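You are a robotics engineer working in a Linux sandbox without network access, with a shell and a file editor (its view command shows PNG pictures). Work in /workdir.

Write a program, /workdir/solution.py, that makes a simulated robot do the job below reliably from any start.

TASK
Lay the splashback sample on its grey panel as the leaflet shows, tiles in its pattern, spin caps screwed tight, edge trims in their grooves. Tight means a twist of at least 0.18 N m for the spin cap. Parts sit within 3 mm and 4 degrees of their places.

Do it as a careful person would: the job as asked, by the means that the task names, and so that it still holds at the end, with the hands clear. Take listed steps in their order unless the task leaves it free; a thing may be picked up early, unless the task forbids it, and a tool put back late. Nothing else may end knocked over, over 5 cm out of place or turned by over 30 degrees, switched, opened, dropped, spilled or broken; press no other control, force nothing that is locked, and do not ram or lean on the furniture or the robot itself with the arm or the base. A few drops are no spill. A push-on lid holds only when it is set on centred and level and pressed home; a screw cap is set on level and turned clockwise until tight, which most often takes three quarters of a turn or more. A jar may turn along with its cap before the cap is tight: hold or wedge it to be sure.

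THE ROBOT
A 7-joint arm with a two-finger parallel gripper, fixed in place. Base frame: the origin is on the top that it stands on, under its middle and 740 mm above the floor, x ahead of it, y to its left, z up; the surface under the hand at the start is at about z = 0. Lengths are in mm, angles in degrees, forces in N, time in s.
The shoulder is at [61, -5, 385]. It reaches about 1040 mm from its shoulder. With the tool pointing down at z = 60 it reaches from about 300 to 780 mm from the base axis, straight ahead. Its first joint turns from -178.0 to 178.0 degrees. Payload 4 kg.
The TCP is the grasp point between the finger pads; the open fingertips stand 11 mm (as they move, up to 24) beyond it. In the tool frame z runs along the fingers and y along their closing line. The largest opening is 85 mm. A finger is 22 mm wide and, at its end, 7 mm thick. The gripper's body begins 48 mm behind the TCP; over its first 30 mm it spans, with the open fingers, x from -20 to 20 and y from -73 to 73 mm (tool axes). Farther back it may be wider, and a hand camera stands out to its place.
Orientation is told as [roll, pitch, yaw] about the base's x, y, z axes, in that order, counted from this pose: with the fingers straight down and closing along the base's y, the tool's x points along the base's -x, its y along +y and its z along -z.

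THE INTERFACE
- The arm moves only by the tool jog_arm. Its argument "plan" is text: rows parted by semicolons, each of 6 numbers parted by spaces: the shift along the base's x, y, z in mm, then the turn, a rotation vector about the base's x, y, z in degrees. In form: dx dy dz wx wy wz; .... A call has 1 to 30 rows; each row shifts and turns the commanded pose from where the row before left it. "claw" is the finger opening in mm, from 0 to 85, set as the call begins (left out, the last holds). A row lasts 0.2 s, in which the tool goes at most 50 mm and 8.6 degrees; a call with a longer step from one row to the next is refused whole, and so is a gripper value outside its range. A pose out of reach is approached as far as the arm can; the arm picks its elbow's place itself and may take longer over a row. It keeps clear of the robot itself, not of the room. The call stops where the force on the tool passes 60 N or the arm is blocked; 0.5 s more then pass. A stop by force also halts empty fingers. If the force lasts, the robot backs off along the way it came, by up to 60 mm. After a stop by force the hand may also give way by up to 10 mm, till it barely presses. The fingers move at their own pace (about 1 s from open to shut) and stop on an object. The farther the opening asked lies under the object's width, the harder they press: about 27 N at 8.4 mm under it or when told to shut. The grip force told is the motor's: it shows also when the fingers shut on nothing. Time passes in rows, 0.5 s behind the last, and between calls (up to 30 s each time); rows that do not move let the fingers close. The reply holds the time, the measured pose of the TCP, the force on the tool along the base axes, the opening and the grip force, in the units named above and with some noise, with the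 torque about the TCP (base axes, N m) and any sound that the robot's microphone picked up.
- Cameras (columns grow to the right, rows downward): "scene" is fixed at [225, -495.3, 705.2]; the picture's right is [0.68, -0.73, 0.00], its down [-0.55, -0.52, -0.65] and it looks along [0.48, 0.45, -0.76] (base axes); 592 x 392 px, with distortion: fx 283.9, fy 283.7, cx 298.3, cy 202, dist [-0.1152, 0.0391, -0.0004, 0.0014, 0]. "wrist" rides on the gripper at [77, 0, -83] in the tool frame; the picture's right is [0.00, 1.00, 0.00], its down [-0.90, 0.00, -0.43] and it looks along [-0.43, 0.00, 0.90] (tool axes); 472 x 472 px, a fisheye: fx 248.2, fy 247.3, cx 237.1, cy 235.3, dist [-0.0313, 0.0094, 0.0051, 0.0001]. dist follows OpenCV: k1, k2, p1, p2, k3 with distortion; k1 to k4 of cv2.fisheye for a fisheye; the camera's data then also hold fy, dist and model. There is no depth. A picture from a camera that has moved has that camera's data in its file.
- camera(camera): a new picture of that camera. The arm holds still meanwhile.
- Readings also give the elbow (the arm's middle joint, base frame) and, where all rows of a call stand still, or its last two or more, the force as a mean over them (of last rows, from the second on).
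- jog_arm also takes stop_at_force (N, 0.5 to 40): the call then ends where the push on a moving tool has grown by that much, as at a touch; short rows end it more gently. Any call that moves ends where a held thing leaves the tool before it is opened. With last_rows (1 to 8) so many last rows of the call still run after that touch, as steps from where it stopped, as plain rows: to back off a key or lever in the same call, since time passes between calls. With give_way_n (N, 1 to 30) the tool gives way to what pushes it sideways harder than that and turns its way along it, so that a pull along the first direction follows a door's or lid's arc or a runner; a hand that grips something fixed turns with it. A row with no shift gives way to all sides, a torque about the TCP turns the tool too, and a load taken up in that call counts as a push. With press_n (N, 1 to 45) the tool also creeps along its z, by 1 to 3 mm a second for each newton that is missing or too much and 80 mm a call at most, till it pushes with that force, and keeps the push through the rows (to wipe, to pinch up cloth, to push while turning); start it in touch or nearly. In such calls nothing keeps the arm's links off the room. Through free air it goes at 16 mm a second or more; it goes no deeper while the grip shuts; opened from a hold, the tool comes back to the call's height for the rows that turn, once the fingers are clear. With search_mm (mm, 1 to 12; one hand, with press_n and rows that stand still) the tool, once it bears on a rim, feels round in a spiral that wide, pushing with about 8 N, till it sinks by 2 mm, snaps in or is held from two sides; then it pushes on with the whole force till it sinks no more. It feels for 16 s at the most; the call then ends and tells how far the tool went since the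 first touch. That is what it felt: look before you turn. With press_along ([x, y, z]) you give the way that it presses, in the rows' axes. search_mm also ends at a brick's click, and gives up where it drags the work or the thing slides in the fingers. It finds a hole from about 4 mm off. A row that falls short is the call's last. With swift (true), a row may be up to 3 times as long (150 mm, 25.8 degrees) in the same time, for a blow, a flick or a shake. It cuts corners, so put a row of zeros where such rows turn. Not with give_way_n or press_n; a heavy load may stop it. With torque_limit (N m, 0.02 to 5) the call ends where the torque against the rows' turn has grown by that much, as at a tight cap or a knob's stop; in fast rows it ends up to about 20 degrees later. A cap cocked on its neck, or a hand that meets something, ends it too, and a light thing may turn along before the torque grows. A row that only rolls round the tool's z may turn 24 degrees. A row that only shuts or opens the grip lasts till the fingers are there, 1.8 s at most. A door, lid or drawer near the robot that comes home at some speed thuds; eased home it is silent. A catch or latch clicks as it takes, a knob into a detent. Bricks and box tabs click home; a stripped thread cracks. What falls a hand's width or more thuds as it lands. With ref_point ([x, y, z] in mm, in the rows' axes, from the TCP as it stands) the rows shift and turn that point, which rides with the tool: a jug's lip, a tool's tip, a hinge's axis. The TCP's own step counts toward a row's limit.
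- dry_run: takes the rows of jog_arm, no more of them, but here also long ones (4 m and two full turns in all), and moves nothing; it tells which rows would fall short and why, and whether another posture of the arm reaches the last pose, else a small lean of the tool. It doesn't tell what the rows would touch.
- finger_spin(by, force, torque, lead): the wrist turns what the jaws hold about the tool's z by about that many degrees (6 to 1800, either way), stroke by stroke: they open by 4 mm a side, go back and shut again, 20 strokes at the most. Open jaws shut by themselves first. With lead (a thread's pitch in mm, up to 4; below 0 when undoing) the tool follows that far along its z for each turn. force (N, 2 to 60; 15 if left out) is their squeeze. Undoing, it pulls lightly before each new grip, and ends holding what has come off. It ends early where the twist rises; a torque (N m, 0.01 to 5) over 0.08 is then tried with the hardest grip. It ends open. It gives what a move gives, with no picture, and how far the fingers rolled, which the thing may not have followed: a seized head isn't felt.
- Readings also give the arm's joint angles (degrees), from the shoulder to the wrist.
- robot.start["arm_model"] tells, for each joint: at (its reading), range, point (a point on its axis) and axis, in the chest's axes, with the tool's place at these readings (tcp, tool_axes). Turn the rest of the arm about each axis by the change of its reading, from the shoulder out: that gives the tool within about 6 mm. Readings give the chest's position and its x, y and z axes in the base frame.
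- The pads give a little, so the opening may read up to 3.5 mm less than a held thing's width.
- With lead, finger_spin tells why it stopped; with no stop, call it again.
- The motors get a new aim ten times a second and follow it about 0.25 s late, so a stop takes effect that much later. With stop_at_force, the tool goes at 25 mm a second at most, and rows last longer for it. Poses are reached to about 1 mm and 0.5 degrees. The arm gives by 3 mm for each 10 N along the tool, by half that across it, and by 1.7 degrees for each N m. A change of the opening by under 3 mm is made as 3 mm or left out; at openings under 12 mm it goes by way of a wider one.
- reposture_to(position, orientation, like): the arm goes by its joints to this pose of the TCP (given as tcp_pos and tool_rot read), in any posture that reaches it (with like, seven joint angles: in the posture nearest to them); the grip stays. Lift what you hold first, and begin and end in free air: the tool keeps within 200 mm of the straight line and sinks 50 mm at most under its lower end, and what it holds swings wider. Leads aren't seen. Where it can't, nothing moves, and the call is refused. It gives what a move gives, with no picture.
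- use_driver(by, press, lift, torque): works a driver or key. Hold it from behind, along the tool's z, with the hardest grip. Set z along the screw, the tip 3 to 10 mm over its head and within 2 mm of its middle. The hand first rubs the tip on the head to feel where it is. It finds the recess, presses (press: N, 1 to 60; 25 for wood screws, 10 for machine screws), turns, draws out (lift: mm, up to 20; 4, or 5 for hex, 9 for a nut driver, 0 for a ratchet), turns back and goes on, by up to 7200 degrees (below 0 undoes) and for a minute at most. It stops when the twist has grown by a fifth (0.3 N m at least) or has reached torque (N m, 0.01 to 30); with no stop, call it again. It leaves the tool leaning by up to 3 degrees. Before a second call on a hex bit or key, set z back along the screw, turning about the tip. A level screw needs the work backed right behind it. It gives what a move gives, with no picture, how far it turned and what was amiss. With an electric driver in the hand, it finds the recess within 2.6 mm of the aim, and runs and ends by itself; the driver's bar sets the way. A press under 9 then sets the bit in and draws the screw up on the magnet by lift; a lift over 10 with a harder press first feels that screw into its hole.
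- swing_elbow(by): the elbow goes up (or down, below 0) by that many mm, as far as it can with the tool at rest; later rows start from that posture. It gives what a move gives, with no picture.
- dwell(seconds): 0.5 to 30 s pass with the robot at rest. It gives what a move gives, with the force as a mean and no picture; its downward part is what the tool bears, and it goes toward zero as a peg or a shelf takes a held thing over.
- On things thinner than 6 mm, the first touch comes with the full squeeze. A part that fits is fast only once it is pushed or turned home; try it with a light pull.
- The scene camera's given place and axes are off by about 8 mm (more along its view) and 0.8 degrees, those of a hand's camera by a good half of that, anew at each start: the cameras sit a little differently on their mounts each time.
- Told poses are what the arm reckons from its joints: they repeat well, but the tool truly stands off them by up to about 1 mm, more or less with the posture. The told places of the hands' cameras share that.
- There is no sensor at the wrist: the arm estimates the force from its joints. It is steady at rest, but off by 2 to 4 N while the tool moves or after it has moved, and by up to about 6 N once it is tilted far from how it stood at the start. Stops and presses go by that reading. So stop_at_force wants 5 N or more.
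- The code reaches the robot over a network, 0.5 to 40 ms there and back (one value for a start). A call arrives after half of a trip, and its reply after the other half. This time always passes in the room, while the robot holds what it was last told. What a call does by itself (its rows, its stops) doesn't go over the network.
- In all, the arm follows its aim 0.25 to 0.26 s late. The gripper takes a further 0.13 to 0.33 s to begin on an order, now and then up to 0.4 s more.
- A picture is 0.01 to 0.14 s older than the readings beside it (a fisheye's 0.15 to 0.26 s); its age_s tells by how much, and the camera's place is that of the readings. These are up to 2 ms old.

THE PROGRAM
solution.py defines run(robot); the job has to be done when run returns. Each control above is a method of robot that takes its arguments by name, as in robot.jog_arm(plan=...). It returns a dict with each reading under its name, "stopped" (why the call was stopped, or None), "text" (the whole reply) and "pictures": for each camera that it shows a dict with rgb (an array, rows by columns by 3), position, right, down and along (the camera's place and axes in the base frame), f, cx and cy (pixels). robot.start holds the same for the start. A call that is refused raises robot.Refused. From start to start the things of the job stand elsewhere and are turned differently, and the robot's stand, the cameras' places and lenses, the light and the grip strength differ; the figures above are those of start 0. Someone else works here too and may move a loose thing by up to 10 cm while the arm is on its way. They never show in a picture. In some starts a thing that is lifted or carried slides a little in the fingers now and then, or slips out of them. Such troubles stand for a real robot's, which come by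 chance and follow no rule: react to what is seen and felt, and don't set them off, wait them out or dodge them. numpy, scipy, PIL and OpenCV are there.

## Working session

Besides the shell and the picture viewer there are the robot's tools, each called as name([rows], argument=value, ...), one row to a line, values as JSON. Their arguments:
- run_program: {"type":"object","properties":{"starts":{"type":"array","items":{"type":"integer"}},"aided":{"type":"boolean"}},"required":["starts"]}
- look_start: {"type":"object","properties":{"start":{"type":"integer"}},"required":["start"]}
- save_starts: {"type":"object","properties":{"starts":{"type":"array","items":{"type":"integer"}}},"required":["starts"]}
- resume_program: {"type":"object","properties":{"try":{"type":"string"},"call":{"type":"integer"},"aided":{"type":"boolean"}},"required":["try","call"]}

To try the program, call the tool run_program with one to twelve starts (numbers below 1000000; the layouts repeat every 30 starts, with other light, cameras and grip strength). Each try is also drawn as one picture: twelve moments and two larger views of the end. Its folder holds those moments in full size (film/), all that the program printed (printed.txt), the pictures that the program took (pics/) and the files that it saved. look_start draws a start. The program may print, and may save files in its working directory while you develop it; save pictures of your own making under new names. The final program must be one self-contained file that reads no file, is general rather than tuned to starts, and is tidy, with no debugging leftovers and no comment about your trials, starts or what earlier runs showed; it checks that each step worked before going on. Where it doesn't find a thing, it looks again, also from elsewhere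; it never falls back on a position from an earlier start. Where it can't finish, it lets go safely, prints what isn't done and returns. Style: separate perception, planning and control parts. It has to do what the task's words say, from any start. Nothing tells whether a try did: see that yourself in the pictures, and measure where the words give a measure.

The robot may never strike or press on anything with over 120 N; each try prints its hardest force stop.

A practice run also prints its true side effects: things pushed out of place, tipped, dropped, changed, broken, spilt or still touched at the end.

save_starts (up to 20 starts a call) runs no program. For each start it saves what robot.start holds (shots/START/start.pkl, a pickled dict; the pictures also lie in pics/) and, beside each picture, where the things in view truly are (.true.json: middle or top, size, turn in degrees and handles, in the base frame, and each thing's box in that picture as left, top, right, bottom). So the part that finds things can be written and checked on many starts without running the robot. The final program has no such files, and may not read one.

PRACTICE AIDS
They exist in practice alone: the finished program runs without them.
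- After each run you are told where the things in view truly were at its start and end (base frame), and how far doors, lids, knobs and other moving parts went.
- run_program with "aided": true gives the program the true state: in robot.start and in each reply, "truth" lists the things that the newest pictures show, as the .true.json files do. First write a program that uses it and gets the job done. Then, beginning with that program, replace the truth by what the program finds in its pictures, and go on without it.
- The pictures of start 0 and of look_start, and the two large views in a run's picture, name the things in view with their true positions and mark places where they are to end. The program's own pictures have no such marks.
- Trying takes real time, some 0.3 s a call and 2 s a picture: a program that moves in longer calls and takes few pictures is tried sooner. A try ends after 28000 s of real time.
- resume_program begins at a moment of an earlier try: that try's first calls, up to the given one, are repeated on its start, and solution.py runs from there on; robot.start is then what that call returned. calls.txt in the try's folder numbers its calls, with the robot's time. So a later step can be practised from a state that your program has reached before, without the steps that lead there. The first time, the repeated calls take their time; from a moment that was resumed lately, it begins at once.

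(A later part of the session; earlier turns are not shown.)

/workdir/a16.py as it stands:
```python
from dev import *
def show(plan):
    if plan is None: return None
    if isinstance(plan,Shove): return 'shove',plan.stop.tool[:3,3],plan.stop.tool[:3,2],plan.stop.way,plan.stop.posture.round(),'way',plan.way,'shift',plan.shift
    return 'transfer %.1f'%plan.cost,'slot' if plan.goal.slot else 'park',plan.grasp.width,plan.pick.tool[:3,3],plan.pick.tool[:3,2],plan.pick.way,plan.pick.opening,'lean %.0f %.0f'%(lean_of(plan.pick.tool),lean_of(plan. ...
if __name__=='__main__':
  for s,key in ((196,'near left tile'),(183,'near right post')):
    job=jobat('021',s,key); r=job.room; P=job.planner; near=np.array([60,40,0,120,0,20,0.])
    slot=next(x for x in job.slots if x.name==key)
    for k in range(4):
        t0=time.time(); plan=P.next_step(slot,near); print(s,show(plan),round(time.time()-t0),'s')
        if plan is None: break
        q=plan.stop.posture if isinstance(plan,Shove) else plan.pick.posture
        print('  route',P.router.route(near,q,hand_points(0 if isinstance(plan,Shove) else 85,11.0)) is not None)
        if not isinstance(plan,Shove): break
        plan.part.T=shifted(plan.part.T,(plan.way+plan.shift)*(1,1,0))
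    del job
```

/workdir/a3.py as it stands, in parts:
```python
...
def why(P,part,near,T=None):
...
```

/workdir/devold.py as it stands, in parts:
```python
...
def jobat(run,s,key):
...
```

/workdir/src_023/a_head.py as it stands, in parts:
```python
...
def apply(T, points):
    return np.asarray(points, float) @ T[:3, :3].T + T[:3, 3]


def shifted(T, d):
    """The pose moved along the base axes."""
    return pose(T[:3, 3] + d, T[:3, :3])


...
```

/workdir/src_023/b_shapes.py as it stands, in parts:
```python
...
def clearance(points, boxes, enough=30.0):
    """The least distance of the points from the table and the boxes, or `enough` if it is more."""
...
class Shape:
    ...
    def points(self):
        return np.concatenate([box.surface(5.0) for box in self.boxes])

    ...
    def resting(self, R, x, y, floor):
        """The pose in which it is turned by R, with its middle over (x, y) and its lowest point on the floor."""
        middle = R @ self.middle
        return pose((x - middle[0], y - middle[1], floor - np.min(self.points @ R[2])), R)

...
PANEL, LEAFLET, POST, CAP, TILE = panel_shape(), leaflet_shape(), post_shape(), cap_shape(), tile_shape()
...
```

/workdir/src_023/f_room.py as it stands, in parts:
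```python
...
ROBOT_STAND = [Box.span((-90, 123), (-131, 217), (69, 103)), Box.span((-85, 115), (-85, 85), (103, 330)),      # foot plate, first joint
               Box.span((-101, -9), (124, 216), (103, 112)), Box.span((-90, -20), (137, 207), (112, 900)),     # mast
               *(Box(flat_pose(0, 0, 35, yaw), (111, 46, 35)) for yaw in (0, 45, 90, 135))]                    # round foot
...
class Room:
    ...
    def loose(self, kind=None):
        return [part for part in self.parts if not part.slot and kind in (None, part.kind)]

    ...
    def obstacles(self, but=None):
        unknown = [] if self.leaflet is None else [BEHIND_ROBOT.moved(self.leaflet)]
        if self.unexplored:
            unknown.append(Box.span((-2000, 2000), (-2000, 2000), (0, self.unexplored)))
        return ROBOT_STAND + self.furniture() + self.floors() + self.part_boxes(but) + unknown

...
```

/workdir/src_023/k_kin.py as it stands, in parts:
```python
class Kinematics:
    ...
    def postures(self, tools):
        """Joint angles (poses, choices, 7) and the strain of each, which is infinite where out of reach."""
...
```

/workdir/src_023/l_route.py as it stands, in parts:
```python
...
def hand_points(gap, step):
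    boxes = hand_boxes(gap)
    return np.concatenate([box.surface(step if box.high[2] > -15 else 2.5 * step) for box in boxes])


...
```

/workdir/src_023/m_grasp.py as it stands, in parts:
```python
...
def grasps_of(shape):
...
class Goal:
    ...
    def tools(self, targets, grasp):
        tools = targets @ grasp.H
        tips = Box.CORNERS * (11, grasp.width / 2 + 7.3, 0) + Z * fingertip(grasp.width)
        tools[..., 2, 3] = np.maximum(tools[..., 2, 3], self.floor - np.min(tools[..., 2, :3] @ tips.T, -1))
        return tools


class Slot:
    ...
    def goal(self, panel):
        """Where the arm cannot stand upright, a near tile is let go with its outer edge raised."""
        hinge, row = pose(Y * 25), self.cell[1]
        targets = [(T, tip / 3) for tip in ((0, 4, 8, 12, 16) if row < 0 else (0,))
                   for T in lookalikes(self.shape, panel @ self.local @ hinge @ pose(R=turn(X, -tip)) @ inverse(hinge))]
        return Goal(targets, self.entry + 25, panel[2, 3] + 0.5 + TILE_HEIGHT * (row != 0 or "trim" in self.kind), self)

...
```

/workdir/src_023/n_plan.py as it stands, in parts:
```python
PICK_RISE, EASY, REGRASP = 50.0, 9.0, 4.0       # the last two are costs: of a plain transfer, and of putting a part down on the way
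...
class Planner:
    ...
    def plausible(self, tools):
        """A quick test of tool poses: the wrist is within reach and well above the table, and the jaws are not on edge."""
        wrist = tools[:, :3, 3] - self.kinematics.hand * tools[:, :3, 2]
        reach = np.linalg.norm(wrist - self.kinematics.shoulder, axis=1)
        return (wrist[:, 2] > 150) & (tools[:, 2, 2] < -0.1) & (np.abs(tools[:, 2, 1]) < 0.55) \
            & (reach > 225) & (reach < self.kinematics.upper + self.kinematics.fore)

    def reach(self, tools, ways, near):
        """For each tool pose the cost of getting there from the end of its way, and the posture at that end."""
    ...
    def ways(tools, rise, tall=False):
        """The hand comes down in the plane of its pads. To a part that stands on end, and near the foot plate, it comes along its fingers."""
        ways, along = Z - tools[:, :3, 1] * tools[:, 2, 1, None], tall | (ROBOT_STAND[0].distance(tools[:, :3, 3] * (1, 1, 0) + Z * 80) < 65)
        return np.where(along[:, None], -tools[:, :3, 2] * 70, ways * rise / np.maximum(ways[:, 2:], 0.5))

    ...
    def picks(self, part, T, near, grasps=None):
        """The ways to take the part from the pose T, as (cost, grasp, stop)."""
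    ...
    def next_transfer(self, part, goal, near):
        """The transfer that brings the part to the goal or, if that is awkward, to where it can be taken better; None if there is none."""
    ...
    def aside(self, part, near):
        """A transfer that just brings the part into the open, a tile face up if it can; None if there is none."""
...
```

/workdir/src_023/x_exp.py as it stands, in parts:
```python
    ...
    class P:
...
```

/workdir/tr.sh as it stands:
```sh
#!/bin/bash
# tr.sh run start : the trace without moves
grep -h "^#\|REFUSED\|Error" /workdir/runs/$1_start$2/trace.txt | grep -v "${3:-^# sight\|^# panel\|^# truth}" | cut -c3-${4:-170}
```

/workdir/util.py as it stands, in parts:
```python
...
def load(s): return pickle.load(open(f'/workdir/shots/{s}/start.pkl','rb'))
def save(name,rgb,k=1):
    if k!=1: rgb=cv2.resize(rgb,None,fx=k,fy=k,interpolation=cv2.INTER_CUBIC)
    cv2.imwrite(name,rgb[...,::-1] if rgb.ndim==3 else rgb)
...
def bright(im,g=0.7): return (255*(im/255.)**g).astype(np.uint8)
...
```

```bash
cd /workdir; cat > a24.py <<'E'
from a16 import *
from a3 import why
job=jobat('023',265,'near right cap'); r=job.room; P=job.planner; near=np.array([0,40,0,120,0,20,0.])
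cap=r.loose('cap')[0]; k=P.kinematics; print(k.hand,k.upper,k.fore,k.shoulder,k.limits.tolist())
why(P,cap,near)
g=grasps_of(CAP); tools=cap.T@np.array([x.H for x in g]); pl=P.plausible(tools); c,_=P.reach(tools,P.ways(tools,50,False),near)
print(len(g),pl.sum(),np.isfinite(c).sum())
low=np.isfinite(k.postures(tools[pl])[1]).any(1); print('low ok',low.sum(),[(tools[pl][i][:3,2].round(2),c[pl][i]) for i in np.flatnonzero(low)][:20])
# map of picks for an upright cap
r.parts=[cap]; r.trays=[]
for y in range(60,-260,-20):
    print('%5d'%y,' '.join('%3d'%len(P.picks(cap,CAP.resting(np.eye(3),x,y,0),near)) for x in range(-100,260,20)))
print('     ',' '.join('%3d'%x for x in range(-100,260,20)))
E
python3 a24.py; grep -n -A14 "^def hand_boxes" src/*.py | cut -c1-200; grep -n -B1 -A8 "^CAP" src/b_shapes.py | head -60
```

```text
309.5004870280852 420.79657660556336 314.3282376071576 [ 60.   -0.2 384.9] [[-175.0, 175.0], [-126.0, 126.0], [-175.0, 175.0], [2.0, 145.0], [-175.0, 175.0], [-117.0, 117.0], [-175.0, 175.0]]
    Counter({'stand': 30, 'floors-tip': 4, 'table-tip': 2})
    ['5.2 floors-tip w27 lean38 c0.6', '4.2 floors-tip w27 lean38 c0.6', '3.9 floors-tip w27 lean53 c2.5', '3.0 floors-tip w27 lean53 c2.6', '-1.4 stand w27 lean38 c2.2']
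512 88 36
low ok 36 [(array([-0.75,  0.26, -0.61]), np.float64(0.7589251753776018)), (array([-0.75,  0.26, -0.61]), np.float64(0.7632036212747046)), (array([-0.75,  0.26, -0.61]), np.float64(2.5383877942126376)), (array([-0.75,  0.26, -0.61]), np.float64(2.5536689656190634)), (array([-0.58,  0.2 , -0.79]), np.float64(0.6075918913074274)), (array([-0.58,  0.2 , -0.79]), np.float64(0.6086857565560881)), (array([-0.58,  0.2 , -0.79]), np.float64(2.2169086377107328)), (array([-0.58,  0.2 , -0.79]), np.float64(2.205320327254975)), (array([ 0.91,  0.06, -0.42]), np.float64(3.0396437680992783)), (array([ 0.91,  0.06, -0.42]), np.float64(3.03202450562949)), (array([ 0.91,  0.06, -0.42]), np.float64(2.667751760097194)), (array([ 0.91,  0.06, -0.42]), np.float64(2.6510307891704405)), (array([ 0.77,  0.38, -0.52]), np.float64(2.3214473909115543)), (array([ 0.77,  0.38, -0.52]), np.float64(2.3147109351251074)), (array([ 0.77,  0.38, -0.52]), np.float64(1.6180603127933366)), (array([ 0.77,  0.38, -0.52]), np.float64(1.5820455403710663)), (array([-0.26, -0.56, -0.79]), np.float64(5.719617644915976)), (array([-0.26, -0.56, -0.79]), np.float64(5.619286109151379)), (array([-0.26, -0.56, -0.79]), np.float64(5.733055696945566)), (array([-0.26, -0.56, -0.79]), np.float64(5.636725109149931))]
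   60   0   0   0   0   0   0   0   0   0   0   0   0  14   8   0   0   0   0
   40   0   0   0   0   0   0   0   0   0   0   0   0  16   6   0   0   0   0
   20   0   0   0   0   0   0   0   0   0   0   0   0  16   6   0   0   0   0
    0   0   0   0   0   0   0   0   0   0   0   0   0  16  14   0   0   0   0
  -20   0   0   0   0   0   0   0   0   0   0   0   0  16  24  22  18  30  31
  -40   0   0   0   0   0   0   0   0   0   0   0   0  18  28  63  82 116 136
  -60   0   0   0   0   0   0   0   0   0   0   0   0  18  28  66  86 112 146
  -80   0   0   0   0   0   0   0   0   0   0   0   0  18  38  64  94 114 158
 -100   0   0   0   0   0   0   0   0   0   0   0   0  23  51  73 102 136 162
 -120   0   0   0   0   0   0   0   0   0   0   0   0  46  73  99 114 152 178
 -140  22   0   0   0   0   0   0   0   0   0   0   0  78  96 123 147 171 196
 -160  54  55  55  53  50  50  50  50  50  52  61  82 107 135 157 171 189 261
 -180  97  93  95  94  92  96  96  91  88  91 107 129 159 177 185 201 258 273
 -200 148 153 129 131 135 136 138 136 136 137 149 161 181 191 201 260 273 288
 -220 202 215 214 216 183 186 186 182 186 182 194 198 206 256 275 283 298 306
 -240 240 258 265 267 269 268 265 262 255 262 270 272 280 294 301 318 322 342
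      -100 -80 -60 -40 -20   0  20  40  60  80 100 120 140 160 180 200 220 240
src/b_shapes.py:72:def hand_boxes(gap):
src/b_shapes.py-73-    """The hand in the tool frame: pads, finger links, body, then the three things fixed to the wrist."""
src/b_shapes.py-74-    tip, y = fingertip(gap), gap / 2
src/b_shapes.py-75-    knuckle = np.array([y + 7.4, tip - 50])
src/b_shapes.py-76-    crank = np.array([65.0 + 3 * (85 - gap) / 85, -92 + 0.27 * (85 - gap)])
src/b_shapes.py-77-    boxes = []
src/b_shapes.py-78-    for s in (1, -1):
src/b_shapes.py-79-        mirror = np.array([s, 1])
src/b_shapes.py-80-        boxes += [Box.span((-11, 11), (s * y, s * (y + 7.3)), (tip - 38, tip)),
src/b_shapes.py-81-                  Box.span((-8, 8), (s * (y + 7), s * (y + 13.5)), (tip - 45, tip - 9)),
src/b_shapes.py-82-                  Box.bar(mirror * knuckle, mirror * (knuckle + [18, -7]), 30, 15),
src/b_shapes.py-83-                  Box.bar(mirror * knuckle, mirror * [12.7, -83], 39, 13),
src/b_shapes.py-84-                  Box.bar(mirror * (knuckle + [18, -7]), mirror * crank, 36, 14)]
src/b_shapes.py-85-    return boxes + [Box.span((-30, 30), (-43, 43), (-100, -68)), Box.span((-39, 39), (-45, 45), (-175, -84)),
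src/b_shapes.py-86-                    Box.span((38, 104), (-24, 24), (-122, -72)), Box.span((-60, -38), (-30, 30), (-140, -82)),
```

```bash
cd /workdir; cat > a24.py <<'E'
from a16 import *
job=jobat('023',265,'near right cap'); r=job.room; P=job.planner; near=np.array([0,40,0,120,0,20,0.])
cap=r.loose('cap')[0]; slot=next(x for x in job.slots if x.name=='near right cap')
pk=P.picks(cap,cap.T,near); print(len(pk),[(round(c,1),s.tool[:3,2],s.opening) for c,g,s in pk])
print(show(P.next_transfer(cap,slot.goal(r.panel),near))); print(show(P.aside(cap,near)))
g=grasps_of(CAP); tools=cap.T@np.array([x.H for x in g]); W=P.ways(tools,50,False); c,q=P.reach(tools,W,near); obs=r.obstacles(cap)
for n in np.flatnonzero(np.isfinite(c))[:8]:
    tool,way=tools[n],W[n]; points=apply(tool,np.r_[hand_points(34,5.0),hand_points(27,8.0)]); tips = points[:, 2] < max(tool[2, 3] + 5, points[:, 2].min() + 1)
    print(tool[:3,2],tool[:3,0],way,'top %.1f'%clearance(apply(tool, hand_points(85, 8.0)) + way, obs, 5),[round(clearance(points[tips]+way*s,obs,9),1) for s in (0,.25,.5)],[round(clearance(points[~tips]+s,obs,13)-4,1) for s in (0,Z*12,way/2,way)])
rising = np.concatenate([apply(shifted(cap.T, Z * rise), CAP.points) for rise in (8, 30, PICK_RISE)]); print(clearance(rising,ROBOT_STAND), cap.T[:3,3], CAP.points.min(0),CAP.points.max(0))
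for s in (951,):
    job=jobat('023',265,s); r=job.room; P=job.planner; cap=r.loose('cap')[0]; print(cap.middle,len(P.picks(cap,cap.T,near)))
E
python3 a24.py; grep -n -A12 "^def clearance" src/*.py
```

```text
4 [(np.float64(5.4), array([-0.75,  0.26, -0.61]), 49), (np.float64(6.6), array([-0.75,  0.26, -0.61]), 49), (np.float64(2.6), array([-0.58,  0.2 , -0.79]), 49), (np.float64(3.5), array([-0.58,  0.2 , -0.79]), 49)]
None
None
[-0.75  0.26 -0.61] [ 0.57 -0.2  -0.79] [ 52.49 -18.44  42.49] top 5.0 [np.float64(-10.6), np.float64(-1.4), np.float64(1.6)] [np.float64(6.1), 9, 9, 9]
[-0.75  0.26 -0.61] [ 0.57 -0.2  -0.79] [ 52.49 -18.44  42.49] top 5.0 [np.float64(-8.8), np.float64(-1.8), np.float64(3.4)] [np.float64(5.9), 9, 9, 9]
[-0.75  0.26 -0.61] [-0.57  0.2   0.79] [ 52.49 -18.44  42.49] top 5.0 [np.float64(3.9), np.float64(6.5), 9] [9, 9, 9, 9]
[-0.75  0.26 -0.61] [-0.57  0.2   0.79] [ 52.49 -18.44  42.49] top 5.0 [np.float64(3.0), np.float64(8.3), 9] [9, 9, 9, 9]
[-0.58  0.2  -0.79] [ 0.75 -0.26 -0.61] [ 40.32 -14.17  55.44] top 5.0 [np.float64(4.2), 9, 9] [9, 9, 9, 9]
[-0.58  0.2  -0.79] [ 0.75 -0.26 -0.61] [ 40.32 -14.17  55.44] top 5.0 [np.float64(5.2), 9, 9] [9, 9, 9, 9]
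[-0.58  0.2  -0.79] [-0.75  0.26  0.61] [ 40.32 -14.17  55.44] top 5.0 [np.float64(4.2), 9, 9] [np.float64(-3.1), np.float64(-3.1), 9, 9]
[-0.58  0.2  -0.79] [-0.75  0.26  0.61] [ 40.32 -14.17  55.44] top 5.0 [np.float64(5.2), 9, 9] [np.float64(-1.4), np.float64(-1.4), 9, 9]
7.586031102111856 [152.96 -52.4    4.61] [-13.2 -13.2   0. ] [13.2 13.2 24.8]
[  94.23 -140.25   12.4 ] 0
src/b_shapes.py:56:def clearance(points, boxes, enough=30.0):
src/b_shapes.py-57-    """The least distance of the points from the table and the boxes, or `enough` if it is more."""
src/b_shapes.py-58-    least = min(enough, points[:, 2].min())
src/b_shapes.py-59-    low, high = points.min(0), points.max(0)
src/b_shapes.py-60-    for box in boxes:
src/b_shapes.py-61-        margin = max(least, 0)
src/b_shapes.py-62-        if np.all(box.low - margin < high) and np.all(box.high + margin > low):
src/b_shapes.py-63-            near = points[points[:, 2] < box.high[2] + margin]
src/b_shapes.py-64-            least = min(least, box.distance(near).min(initial=least))
src/b_shapes.py-65-    return least
src/b_shapes.py-66-
src/b_shapes.py-67-
src/b_shapes.py-68-CAMERA, CAMERA_AXIS = np.array([77.0, 0.0, -83.0]), np.array([-0.43, 0.0, 0.90])     # the hand's camera, in the tool frame
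```

```bash
cd /workdir; grep -v "^   pic" runs/023_start241/trace.txt | grep -B8 -A1 "TROUBLE the hand" | cut -c1-250; echo == 246; ./tr.sh 023 246 "^# stroke\|^# panel\|^# lowered\|^# cap" 160 | awk '/===== near right cap/{f=1} f' | grep -v "^sight" | head -60; echo == 244;  ./tr.sh 023 244 "^# stroke\|^# panel\|^# lowered\|^# cap" 160 | grep -B5 "TROUBLE"
```

```text
   84 jog_ 153.5 [285.7, 178.2, 66.5] [-0.2, -0.2, -134.9] F [0.2, 1.7, 1.7] M -0.09 g 12.7 35.7  {'stop_at_force': 7.0} stopped in row 4: the force on the tool changed by as much as was asked; the commanded pose now lies on the row's line, as far al
   85 jog_ 154.5 [285.8, 178.2, 66.1] [-0.2, -0.1, -135.1] F [-0.4, 1.9, 0.3] M 0.03 g 12.7 35.9  {'stop_at_force': 7.0} stopped in row 2: the force on the tool changed by as much as was asked; the commanded pose now lies on the row's line, as far al
   86 jog_ 171.8 [284.4, 178.0, 62.2] [0.7, 0.6, -133.6] F [5.6, 2.1, 9.8] M -0.03 g 12.7 36.3  {'press_n': 12.0, 'search_mm': 3.0, 'press_along': [0, 0, -1]}    the tool went since the first touch: [-1.2, -0.3, 0.1]
# lowered 3.39 -0.51 [ 1.99  0.41  0.51  0.03  0.92 -1.48]
# sight 0.51 [-0.14  0.55 -0.01 -0.    0.01 -0.02]
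# inserted [ 0.92 -0.96 -0.51  0.92 -0.03  1.5 ] T[285.0, 178.0, 41.0] y91 t1
   89 jog_ 174.5 [284.6, 178.0, 62.2] [0.7, 0.6, -133.7] F [-0.4, 1.5, 0.6] M 0.11 g 22.4 0.0  {'claw': 22.0}   
   90 jog_ 175.8 [278.4, 176.2, 89.1] [0.4, 0.1, -134.2] F [-1.4, 2.1, -1.6] M 0.19 g 22.4 0.2   it fell short 
# TROUBLE the hand was stopped
# ===== far left post 90
== 246
===== near right cap 944
plan 6.49 slot 20.22 20.00 27.30
pick cap [ 194.47 -202.1    16.43] 22.21 0.63 [ 0.86  0.34  0.27  0.08 -1.16  2.21] None
TROUBLE the cap cannot be put down as it is held
===== near right cap 963
put down cap [125.85 469.45  12.4 ] None
===== near right cap 1002
plan 4.03 slot 10.00 10.00 27.30
pick cap [114.62 469.81  12.4 ] 0.00 0.69 [-11.23   0.36   0.     0.    -0.     0.4 ] None
inserted [-0.23 -1.53  9.88  1.32 -0.11 -0.37] None
===== near right cap 1038
===== long trim 1099
examined long trim True 0.59 [ 311.05 -279.41   22.5 ] 0.00 None
examined short trim True 0.54 [ 423.39 -180.91   22.5 ] 0.00 T[423.0, -181.0, 23.0] y3 t0
examined short trim False 0.68 [ 534.79 -145.24   15.  ] 90.00 T[544.0, -135.0, 21.0] y173 t7
plan 3.12 slot 0.00 0.00 12
pick long trim [ 311.42 -279.21   22.5 ] 0.00 0.59 [ 0.38  0.2   0.    0.   -0.    0.12] None
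touch [-0.95  0.01 -0.63 -0.15 -0.05  0.02] [411.78 166.8   24.  ] None
inserted [0.09 0.26 0.4  0.09 0.22 0.1 ] None
examined long trim True 0.66 [402.4  164.95  31.5 ] 0.00 None
RESULT long trim 0.66 [ 0.57  0.1   0.   -0.   -0.    0.  ] [402.4  164.95  31.5 ] None
===== long trim 1185
===== left trim 1185
plan 1.69 slot 0.00 0.00 12
pick short trim [ 423.11 -181.4    22.5 ] 0.00 0.54 [-0.28 -0.49  0.    0.   -0.    0.09] T[423.0, -181.0, 23.0] y3 t0
touch [ 0.17 -0.37 -0.64  0.1   0.04 -0.13] [314.22 334.24  24.  ] T[315.0, 335.0, 36.0] y0 t0
inserted [-0.22  0.25  0.31  0.03 -0.37 -0.31] T[314.0, 325.0, 32.0] y0 t0
examined short trim True 0.63 [313.82 324.84  31.5 ] 0.00 T[314.0, 325.0, 32.0] y0 t0
RESULT left trim 0.63 [-0.19 -0.16  0.   -0.    0.   -0.33] [313.82 324.84  31.5 ] T[314.0, 325.0, 32.0] y0 t0
===== left trim 1236
===== right trim 1236
examined short trim True 0.32 [335.87  -1.94  40.  ] 90.00 None
plan 26.02 park 32.00 58.00 25.00
pick short trim [335.13  -2.03  40.  ] 90.00 0.32 [-0.72 -0.09  0.    0.    0.   -0.05] None
TROUBLE the fingers did not shut on the short trim
===== right trim 1352
===== right trim 1370
TROUBLE no short trim was found that can be taken
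===== right trim 1499
===== right trim 1508
examined short trim True 0.60 [ 544.33 -134.36   22.31] 7.11 T[544.0, -135.0, 21.0] y173 t7
plan 4.27 slot 3.32 10.00 12
pick short trim [ 542.74 -134.19   22.31] 7.11 0.60 [-1.59  0.16  0.   -0.    0.    0.21] T[544.0, -135.0, 21.0] y173 t7
touch [ 0.05  0.8   1.67  0.02  0.19 -0.29] [318.25  -3.84  24.  ] T[317.0, -5.0, 36.0] y1 t0
inserted [-0.03 -0.1   0.25 -0.13 -0.1  -0.02] T[317.0, 4.0, 32.0] y0 t0
examined short trim True 0.59 [317.72   4.48  31.5 ] 0.00 T[317.0, 4.0, 32.0] y1 t0
RESULT right trim 0.59 [-0.34  0.57  0.    0.   -0.   -0.03] [317.72   4.48  31.5 ] T[317.0, 4.0, 32.0] y1 t0
===== right trim 1586
===== end 1586
== 244
===== middle left tile 272
nudge None None
===== middle right tile 272
plan 3.01 slot 0.00 0.00 50
pick green [ 68.91 460.83  14.  ] 0.00 0.73 [ 0.55 -0.09  0.    0.    0.    0.1 ] T[69.0, 462.0, 14.0] y45 t0
TROUBLE the fingers did not shut on the tile
--
put down cap [ 411.84 -234.62   12.4 ] None
===== near left cap 891
plan 2.09 slot 0.00 0.00 27.30
pick cap [ 411.97 -235.44   12.4 ] 0.00 0.49 [ 0.13 -0.83  0.    0.    0.    1.56] None
sight 0.42 [ -4.2    0.71 -11.11   0.09 -41.84   0.05]
TROUBLE the cap cannot be put down as it is held
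--
sight 0.37 [ 0.45  0.23 -2.58 -0.01 -1.13 -0.  ]
sight 0.43 [-0.25 -0.04  0.03 -0.04 -0.1  -0.  ]
sight 0.40 [-0.04  0.08 -0.01 -0.02 -0.16 -0.  ]
sight 0.39 [-0.14 -0.09  0.07 -0.03 -0.08 -0.  ]
inserted [ 0.08  0.51  2.77 -0.02  0.26  0.16] None
TROUBLE the cap does not catch on the thread: it is upside down
--
put down cap [ 517.34 -129.     22.2 ] None
===== near right cap 1176
plan 8.27 park 45.00 45.00 27.30
pick cap [ 519.14 -130.74   22.2 ] 90.00 0.53 [ 1.87 -1.74  0.   -0.    0.    0.31] None
sight 0.37 [ 2.84  0.22 -5.22  0.04  2.67  0.05]
TROUBLE the cap cannot be put down as it is held
```

```bash
cd /workdir; grep -n "^\s*\(8[5-9]\|90\)\b" runs/023_start241/calls.txt | cut -c1-330; grep -h "^# examined.*trim True" runs/02[123]_*/trace.txt | awk '{print $6}' | sort -n | head -30 | tr '\n' ' '; echo; grep -h "^# examined.*trim True 0.[34]" runs/02[123]_*/trace.txt | cut -c1-120; for f in runs/02[123]_*/trace.txt; do awk -v f=$f '/^# =====/{c=($0~/cap/)} /^   pic/{p=$2} c&&/^# sight/{s=$0; gsub(/[\[\]]/," ",s); split(s,a," "); if (a[8]>12||a[8]<-12||a[6]>6||a[6]<-6) print f,p,$0}' $f; done
```

```text
85:85 154.5 s jog_arm
86:86 171.8 s jog_arm
87:87 172.8 s dwell
88:88 172.8 s camera
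89:89 174.5 s jog_arm
90:90 175.8 s jog_arm
0.31 0.32 0.39 0.44 0.45 0.46 0.46 0.46 0.46 0.47 0.47 0.47 0.48 0.49 0.49 0.49 0.49 0.49 0.49 0.50 0.50 0.51 0.51 0.51 0.51 0.51 0.51 0.51 0.51 0.52 
# examined short trim True 0.31 [335.54 -12.69  26.11] 47.78 None
# examined short trim True 0.49 [652.28 -23.14  27.5 ] 0.00 T[653.0, -23.0, 23.0] y44 t0
# examined short trim True 0.47 [652.17 -22.83  27.5 ] 0.00 T[653.0, -23.0, 23.0] y44 t0
# examined short trim True 0.39 [ 297.59 -128.89   21.5 ] 180.00 T[304.0, -126.0, 21.0] y90 t0
# examined long trim True 0.49 [422.62 166.56  31.5 ] 0.00 None
# examined short trim True 0.46 [339.54  11.76  36.5 ] 180.00 T[340.0, 12.0, 36.0] y175 t180
# examined short trim True 0.44 [268.17  17.33  36.5 ] 180.00 T[268.0, 18.0, 36.0] y175 t180
# examined short trim True 0.49 [324.79  12.63  36.5 ] 0.00 T[325.0, 13.0, 32.0] y175 t0
# examined short trim True 0.46 [323.97  13.02  31.5 ] 0.00 T[325.0, 13.0, 32.0] y176 t0
# examined short trim True 0.47 [796.06 -97.27  15.  ] 90.00 T[796.0, -97.0, 15.0] y40 t90
# examined short trim True 0.32 [335.87  -1.94  40.  ] 90.00 None
# examined short trim True 0.49 [ 739.43 -136.     15.  ] 90.00 T[741.0, -140.0, 15.0] y39 t90
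# examined short trim True 0.49 [ 742.47 -139.49   15.  ] 90.00 T[741.0, -140.0, 15.0] y39 t90
# examined short trim True 0.47 [798.49 -95.8   15.  ] 90.00 T[797.0, -97.0, 15.0] y39 t90
# examined long trim True 0.49 [392.19 229.47  31.5 ] 0.00 None
# examined short trim True 0.46 [ 707.87 -140.82   22.5 ] 0.00 T[708.0, -141.0, 23.0] y44 t0
# examined short trim True 0.45 [311.29 203.24  31.5 ] 0.00 T[311.0, 203.0, 32.0] y45 t0
# examined short trim True 0.46 [ 668.86 -243.59   22.5 ] 0.00 T[669.0, -244.0, 23.0] y44 t0
# examined short trim True 0.48 [540.12 -21.21  31.5 ] 0.00 T[540.0, -22.0, 32.0] y45 t0
runs/021_start190/trace.txt 203 # sight 0.43 [-6.12 -0.09 10.74  0.02  2.48 -0.  ]
runs/021_start193/trace.txt 266 # sight 0.51 [ 3.72  0.56 18.12  0.07 33.03  0.07]
runs/022_start229/trace.txt 167 # sight 0.47 [ -7.05  -0.25   0.05   0.05 -13.64   0.01]
runs/022_start229/trace.txt 168 # sight 0.52 [ 3.16  0.56  7.89  0.13 14.22  0.09]
runs/022_start234/trace.txt 170 # sight 0.45 [ 4.1  -0.11 11.15 -0.01 31.35 -0.  ]
runs/023_start244/trace.txt 172 # sight 0.42 [ -4.2    0.71 -11.11   0.09 -41.84   0.05]
runs/023_start244/trace.txt 189 # sight 0.45 [-3.39  0.32  6.3   0.    1.77  0.  ]
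runs/023_start246/trace.txt 179 # sight 0.48 [ 2.64  0.18 -7.54  0.03 -9.2   0.01]
runs/023_start246/trace.txt 180 # sight 0.52 [-10.86   0.25   1.98   0.01 -16.29   0.02]
runs/023_start264/trace.txt 202 # sight 0.47 [-4.03  0.27  4.29  0.01 32.05  0.  ]
```

```bash
cd /workdir; cat > a25.py <<'E'
from dev import *
ims=[]
for run,s,i in (('022',229,167),('022',234,170),('023',244,172),('023',246,179),('023',246,180),('023',264,202)):
    R=pickle.load(open(f'runs/{run}_start{s}/log.pkl','rb')); im=R['log'][i]['pic']['rgb']; print(s,R['log'][i]['state']['tool_rot'],R['log'][i]['state']['finger_gap'])
    ims.append(cv2.resize(bright(im[230:400,150:320].astype(np.uint8),0.7),None,fx=2.4,fy=2.4,interpolation=cv2.INTER_CUBIC)); del R
save('v/capsw.png',np.vstack([np.hstack(ims[:3]),np.hstack(ims[3:])]))
E
python3 a25.py; grep -n "def save" -A3 util.py; grep -n -B2 -A22 "^def _*cap\|CAP = " src/b_shapes.py | head -50
```

```text
229 [0.0, 28.5, -34.4] 26.9
234 [0.4, 59.9, 45.5] 26.8
244 [0.2, 0.0, 16.6] 26.6
246 [0.1, 18.7, 75.6] 27.6
246 [0.1, 18.7, 75.6] 27.6
264 [-0.1, -30.2, 41.9] 26.7
3:def save(name,rgb,k=1):
4-    if k!=1: rgb=cv2.resize(rgb,None,fx=k,fy=k,interpolation=cv2.INTER_CUBIC)
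5-    cv2.imwrite(name,rgb[...,::-1] if rgb.ndim==3 else rgb)
6-def rd(p): return cv2.imread(p)[...,::-1]
227-
228-
229:def cap_shape():
230-    shape = Shape("cap", [Box(flat_pose(0, 0, CAP_HEIGHT / 2, yaw), (13.2, 4.6, CAP_HEIGHT / 2)) for yaw in (0, 45, 90, 135)], 3.0)
231-    shape.hiders, shape.bore = [], 9.0
232-    count = 32
233-    for angle in np.arange(count) * 360 / count:
234-        out, before, after = (turn(Z, angle + k * 180 / count) @ X for k in (0, -1, 1))
235-        side = np.cross(Z, out)
236-        for up, z in ((Z, CAP_HEIGHT), (-Z, 0)):
237-            shape.line(out * 13.55 - side + Z * z, out * 13.55 + side + Z * z, up, out)
238-            shape.line(out * 8.4 - side + Z * z, out * 8.4 + side + Z * z, up, up, out)
239-        shape.line(out * 13.8, out * 13.8 + Z * CAP_HEIGHT, before, after, rounded=True)
240-    return shape
241-
242-
243-def tile_shape():
244-    shape = Shape("tile", [Box.span((-50, 50), (-25, 25), (0, TILE_HEIGHT))], 2.5)
245-    shape.box_edges(shape.boxes[0], lambda middle: 1 < middle[2] < TILE_HEIGHT - 1, bevel=0.3)
246-    for out, along in ((X * 49.6, Y * 24.6), (-X * 49.6, Y * 24.6), (Y * 24.6, X * 49.6), (-Y * 24.6, X * 49.6)):
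247-        for z, face, inward in ((TILE_HEIGHT - 0.15, Z, -out), (BISCUIT, out, 0 * out), (0.15, -Z, -out)):
248-            middle = out + Z * z + unit(out) * 0.3 * (z < TILE_HEIGHT - 1)
249-            shape.line(middle - along, middle + along, unit(face), unit(out), inward=unit(inward))
250-    return shape
251-
```

View /workdir/v/capsw.png

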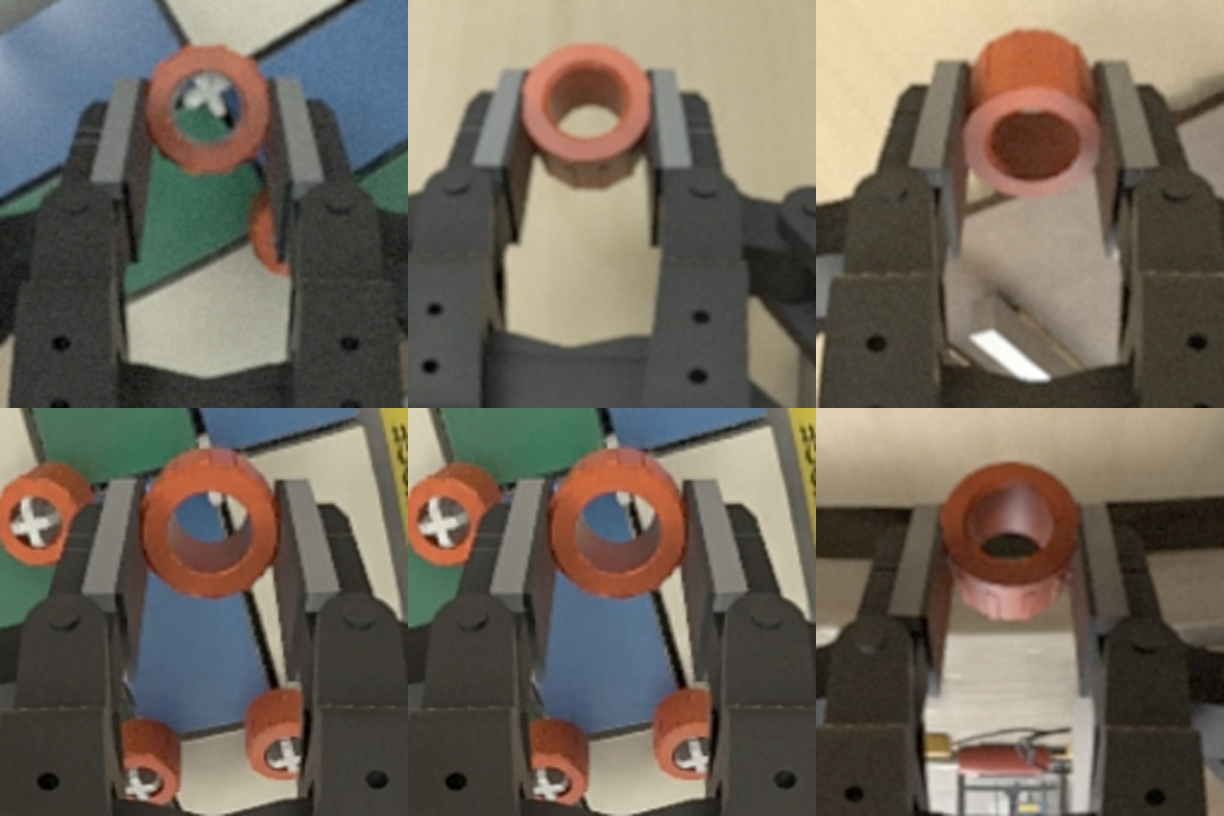

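```bash
cd /workdir; cat src/d_fit.py; sed -n '/^class View/,$p' src/c_cam.py; sed -n '/^class Shape/,/^def /p' src/b_shapes.py | grep -A22 "def skin"
```

```text
class Matches:
    """For one picture: where the edges of a shape were found, near where they were expected."""

    def __init__(self, view, shape, relative, reach, hiders=()):
        eye = inverse(relative)[:3, 3]
        edges = shape.visible(eye)
        for box in hiders:
            edges = edges[~box.hides(edges[:, 0], eye)]
        at, ahead, *sides = (view.pixels(apply(relative, edges[:, 0] + 0.2 * d)) for d in (0, edges[:, 1], edges[:, 4], edges[:, 5]))
        normal = unit(ahead - at) @ [[0, 1], [-1, 0]]
        offsets = np.arange(-reach - 1, reach + 1.01, 0.5)
        keep = sample(view.clear, at[:, None] + normal[:, None] * np.array([-1.5, 1.5])[:, None]).min(1, initial=1) > 0.99 \
            if len(edges) else np.zeros(0, bool)
        self.view, self.points, self.normal, at = view, edges[keep, 0], normal[keep], at[keep]
        self.weight = self.found = self.strength = np.zeros(len(at))
        if not len(at):
            return
        along = self.normal @ [[0, 1], [-1, 0]]
        line = at[:, None] + self.normal[:, None] * offsets[:, None]
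        profile = sum(sample(view.light, line + k * along[:, None]) for k in (-1, 0, 1))
        slope = (profile[:, 2:] - profile[:, :-2]) / (GAMMA * profile.mean(1, keepdims=True))
        grey = slope.mean(2)
        contrast = np.sqrt(grey ** 2 + 3 * np.sum((slope - grey[..., None]) ** 2, 2))
        brighter, inward = (np.sign(np.round(np.sum((side[keep] - at) * self.normal, 1), 6))[:, None] for side in sides)
        contrast *= grey * brighter >= 0
        left, mid, right = contrast[:, :-2], contrast[:, 1:-1], contrast[:, 2:]
        nearness = np.exp(-(offsets[2:-2] / reach) ** 2)
        face = sample(view.tone, at + self.normal * inward * (reach + 4))
        inside = sample(view.tone, line[:, 2:-2] + (self.normal * inward)[:, None] * 2.2)
        alike = np.exp(-np.sum((inside - face[:, None]) ** 2, 2) * np.abs(inward) / 0.3 ** 2)
        merit = np.sqrt(mid) * nearness * alike * ((mid >= left) & (mid >= right) & (mid > 0.018) & (alike > 0.2))
        pick = np.arange(len(at)), merit.argmax(1)
        a, b, c = left[pick], mid[pick], right[pick]
        self.found = np.sum(at * self.normal, 1) + offsets[2:-2][pick[1]] + 0.25 * (a - c) / (a - 2 * b + c - 1e-9)
        self.strength = b * (merit[pick] > 0)
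        self.weight = np.minimum(self.strength / 0.08, 1)

    def errors(self, relative):
        """How far, in pixels, each edge point lies off its match for this pose in the camera's frame."""
        return np.sum(self.view.pixels(apply(relative, self.points)) * self.normal, 1) - self.found


def adjust(shape, views, relatives, stiffness, reaches, hiders=()):
    """Find the numbers x for which the shape, at the camera-frame poses relatives(x), lies on its edges.

    `stiffness` holds each number near 0. Returns x, and the share of the edges that was found.
    """
    x, steps = np.zeros(len(stiffness)), np.eye(len(stiffness)) * 0.05
    for reach in reaches:
        matches = [Matches(view, shape, T, reach, hiders) for view, T in zip(views, relatives(x))]
        weight = np.concatenate([m.weight for m in matches] + [[]])
        if np.count_nonzero(weight) < 8:
            return x, 0.0

        def errors(x):
            return np.concatenate([m.errors(T) for m, T in zip(matches, relatives(x))])

        error = errors(x)
        J = np.stack([errors(x + step) - error for step in steps], 1) / 0.05
        for _ in range(4):
            w = weight / (1 + (error / (0.15 + 0.15 * reach)) ** 2)
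            step = -np.linalg.solve(J.T @ (J * w[:, None]) + np.diag(np.add(stiffness, 0.05)), J.T @ (w * error) + stiffness * x)
            x, error = x + step, error + J @ step
    return x, float(np.sum(weight * np.exp(-(error / 0.8) ** 2)) / (len(weight) + 15))


def nudged(T, x):
    """The pose shifted by x[:3] and turned about its own origin by x[3:], in base axes."""
    return pose(T[:3, 3] + x[:3], turn(x[3:6]) @ T[:3, :3])


ANY_WAY, SLIDING, RISING = np.eye(6), np.eye(6)[[0, 1, 5]], np.eye(6)[[0, 1, 2, 5]]
SURE = 0.30        # the score from which a fit counts as the thing


def fit(shape, T, views, free=ANY_WAY, reaches=(5, 3, 2, 1.5), stiffness=0.02, hiders=()):
    """The pose near T that matches the pictures best, moved only along the rows of `free`, and its score."""
    cameras = [inverse(view.pose) for view in views]
    local = [box.moved(inverse(T)) for box in hiders]

    def relatives(x):
        moved = nudged(T, x @ free)
        return [camera @ moved for camera in cameras]

    x, score = adjust(shape, views, relatives, stiffness * np.ones(len(free)), reaches, local)
    return nudged(T, x @ free), score
class View:
    """A picture of the hand's fisheye camera."""

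    def __init__(self, picture, tool, gap, optics):
        u, _, v = np.linalg.svd(np.array([picture["right"], picture["down"], picture["along"]], float).T)
        self.told, self.tool, self.gap, self.optics = pose(picture["position"], u @ v), tool, gap, optics
        self.focal = np.array([picture["f"], picture["fy"]])
        self.centre = np.array([picture["cx"], picture["cy"]])
        self.lens = np.r_[np.array(picture["dist"], float)[::-1], 1.0]
        self.rgb = np.asarray(picture["rgb"], np.float32)
        self.light = cv2.GaussianBlur(self.rgb ** GAMMA, (0, 0), 0.6) + 22 ** GAMMA
        self.tone = np.log(cv2.GaussianBlur(self.rgb, (0, 0), 0.6) + 12)
        self.clear = self._clear_pixels()
        self.grain = self._grain()

    @property
    def pose(self):
        return self.told @ self.optics.mount

    def pixels(self, local):
        """Pixels of points given in the camera's frame."""
        r = np.hypot(local[..., 0], local[..., 1]) + 1e-9
        angle = np.minimum(np.arctan2(r, local[..., 2]), 1.5)
        return local[..., :2] * (angle * np.polyval(self.lens, angle ** 2) / r)[..., None] * self.focal + self.centre

    def project(self, points):
        return self.pixels(apply(inverse(self.pose), points))

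    def rays(self, pixels):
        m = (np.asarray(pixels, float) - self.centre) / self.focal
        angle = bent = np.linalg.norm(m, axis=-1) + 1e-9
        for _ in range(6):
            angle = bent / np.polyval(self.lens, angle ** 2)
        return np.concatenate([m * (np.sin(angle) / bent)[..., None], np.cos(angle)[..., None]], -1) @ self.pose[:3, :3].T

    def shows(self, points):
        """For each point, whether it is in the picture and not behind the hand."""
        return sample(self.clear, self.project(points)) > 0.99

    def paints(self):
        """For each paint a mask of the pixels whose colour is nearest to it."""
        tone = cv2.GaussianBlur(self.tone, (0, 0), 0.9)
        colour = chroma(tone) - self.optics.grey
        nearest = np.linalg.norm(colour[:, :, None] - list(PAINTS.values()), axis=3).argmin(2)
        masks = {paint: np.float32(nearest == k) * self.clear for k, paint in enumerate(PAINTS)}
        usual = np.median(tone[self.clear > 0, 1])
        masks["grey"] *= tone[..., 1] > usual - 0.6
        masks["cream"] *= tone[..., 1] > usual - 0.25
        masks["bare"] = (np.linalg.norm(cv2.GaussianBlur(colour, (0, 0), 1.5) - BARE, axis=2) < 0.033) * (tone[..., 1] > usual - 0.3) * self.clear
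        return masks

    def ground(self, pixels, height):
        """Where the rays through the pixels meet the level plane at that height."""
        rays, eye = self.rays(pixels), self.pose[:3, 3]
        return eye + rays * ((height - eye[2]) / np.minimum(rays[..., 2], -0.05))[..., None]

    def _grain(self):
        """The direction of the edges, as a vector of twice its angle, with a length near 1 on a clear edge."""
        grey = self.tone.mean(2, keepdims=True)
        layers = np.dstack([grey, 1.7 * cv2.GaussianBlur(self.tone - grey, (0, 0), 0.8)])
        dx, dy = (cv2.Sobel(layers, -1, *d, scale=1 / 8) for d in ((1, 0), (0, 1)))
        moments = cv2.GaussianBlur(np.dstack([(dy * dy - dx * dx).sum(2), -2 * (dx * dy).sum(2), (dx * dx + dy * dy).sum(2)]), (0, 0), 1.0)
        return moments[..., :2] / (moments[..., 2:] + 0.035 ** 2) * self.clear[..., None]

    def _clear_pixels(self):
        """1 where the picture shows the room, 0 on the hand itself and outside the lens's circle."""
        clear = np.zeros(self.rgb.shape[:2], np.uint8)
        cv2.circle(clear, tuple(int(c) for c in self.centre), 254, 1, -1)
        to_camera = inverse(self.pose) @ self.tool
        for box in hand_boxes(self.gap)[:-3]:
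            outline = self.pixels(apply(to_camera, box.outline(4.0)))
            cv2.fillConvexPoly(clear, cv2.convexHull(np.round(outline).astype(np.int32)), 0)
        return cv2.erode(clear, np.ones((5, 5), np.uint8), borderValue=0).astype(np.float32)


def sample(image, pixels):
    """The image's values at the pixels (any shape ending in 2); 0 outside."""
    flat = np.asarray(pixels, np.float32).reshape(-1, 2)
    spare = -len(flat) % 512
    grid = np.r_[flat, np.zeros((spare, 2), np.float32)].reshape(-1, 512, 2)
    values = cv2.remap(image, grid, None, cv2.INTER_LINEAR).reshape(len(flat) + spare, -1)[:len(flat)]
    return values.reshape(pixels.shape[:-1] + image.shape[2:])

    def skin(self, T):
        """Points well inside the faces that look up when the thing lies at the pose T."""
        axis = np.argmax(np.abs(T[2, :3]) * (1, 1, 2.5 if self.name == "tile" else 1))
        up, points = np.eye(3)[axis] * np.sign(T[2, axis]), []
        for box in self.boxes:
            inner = Box(box.T, np.maximum(box.half - 2.5, 0.01)).surface(max(4.0, box.half.max() / 6))
            height = inner @ up
            points.append(inner[height > height.max() - 0.1] + 2 * up)
        points = np.concatenate(points)
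        return apply(T, points[np.hypot(*points[:, :2].T) >= self.bore])

    def slope(self, T):
        """The angle between the pose T and the nearest one in which the thing can rest on a level floor."""
        return np.degrees(np.arccos(min(np.max(self.ups @ T[2, :3]), 1)))

    def resting_turn(self, T):
        up = T[:3, :3] @ self.ups[np.argmax(self.ups @ T[2, :3])]
        return turn(unit(np.cross(up, Z)), self.slope(T)) @ T[:3, :3]

    def resting(self, R, x, y, floor):
        """The pose in which it is turned by R, with its middle over (x, y) and its lowest point on the floor."""
        middle = R @ self.middle
        return pose((x - middle[0], y - middle[1], floor - np.min(self.points @ R[2])), R)
```

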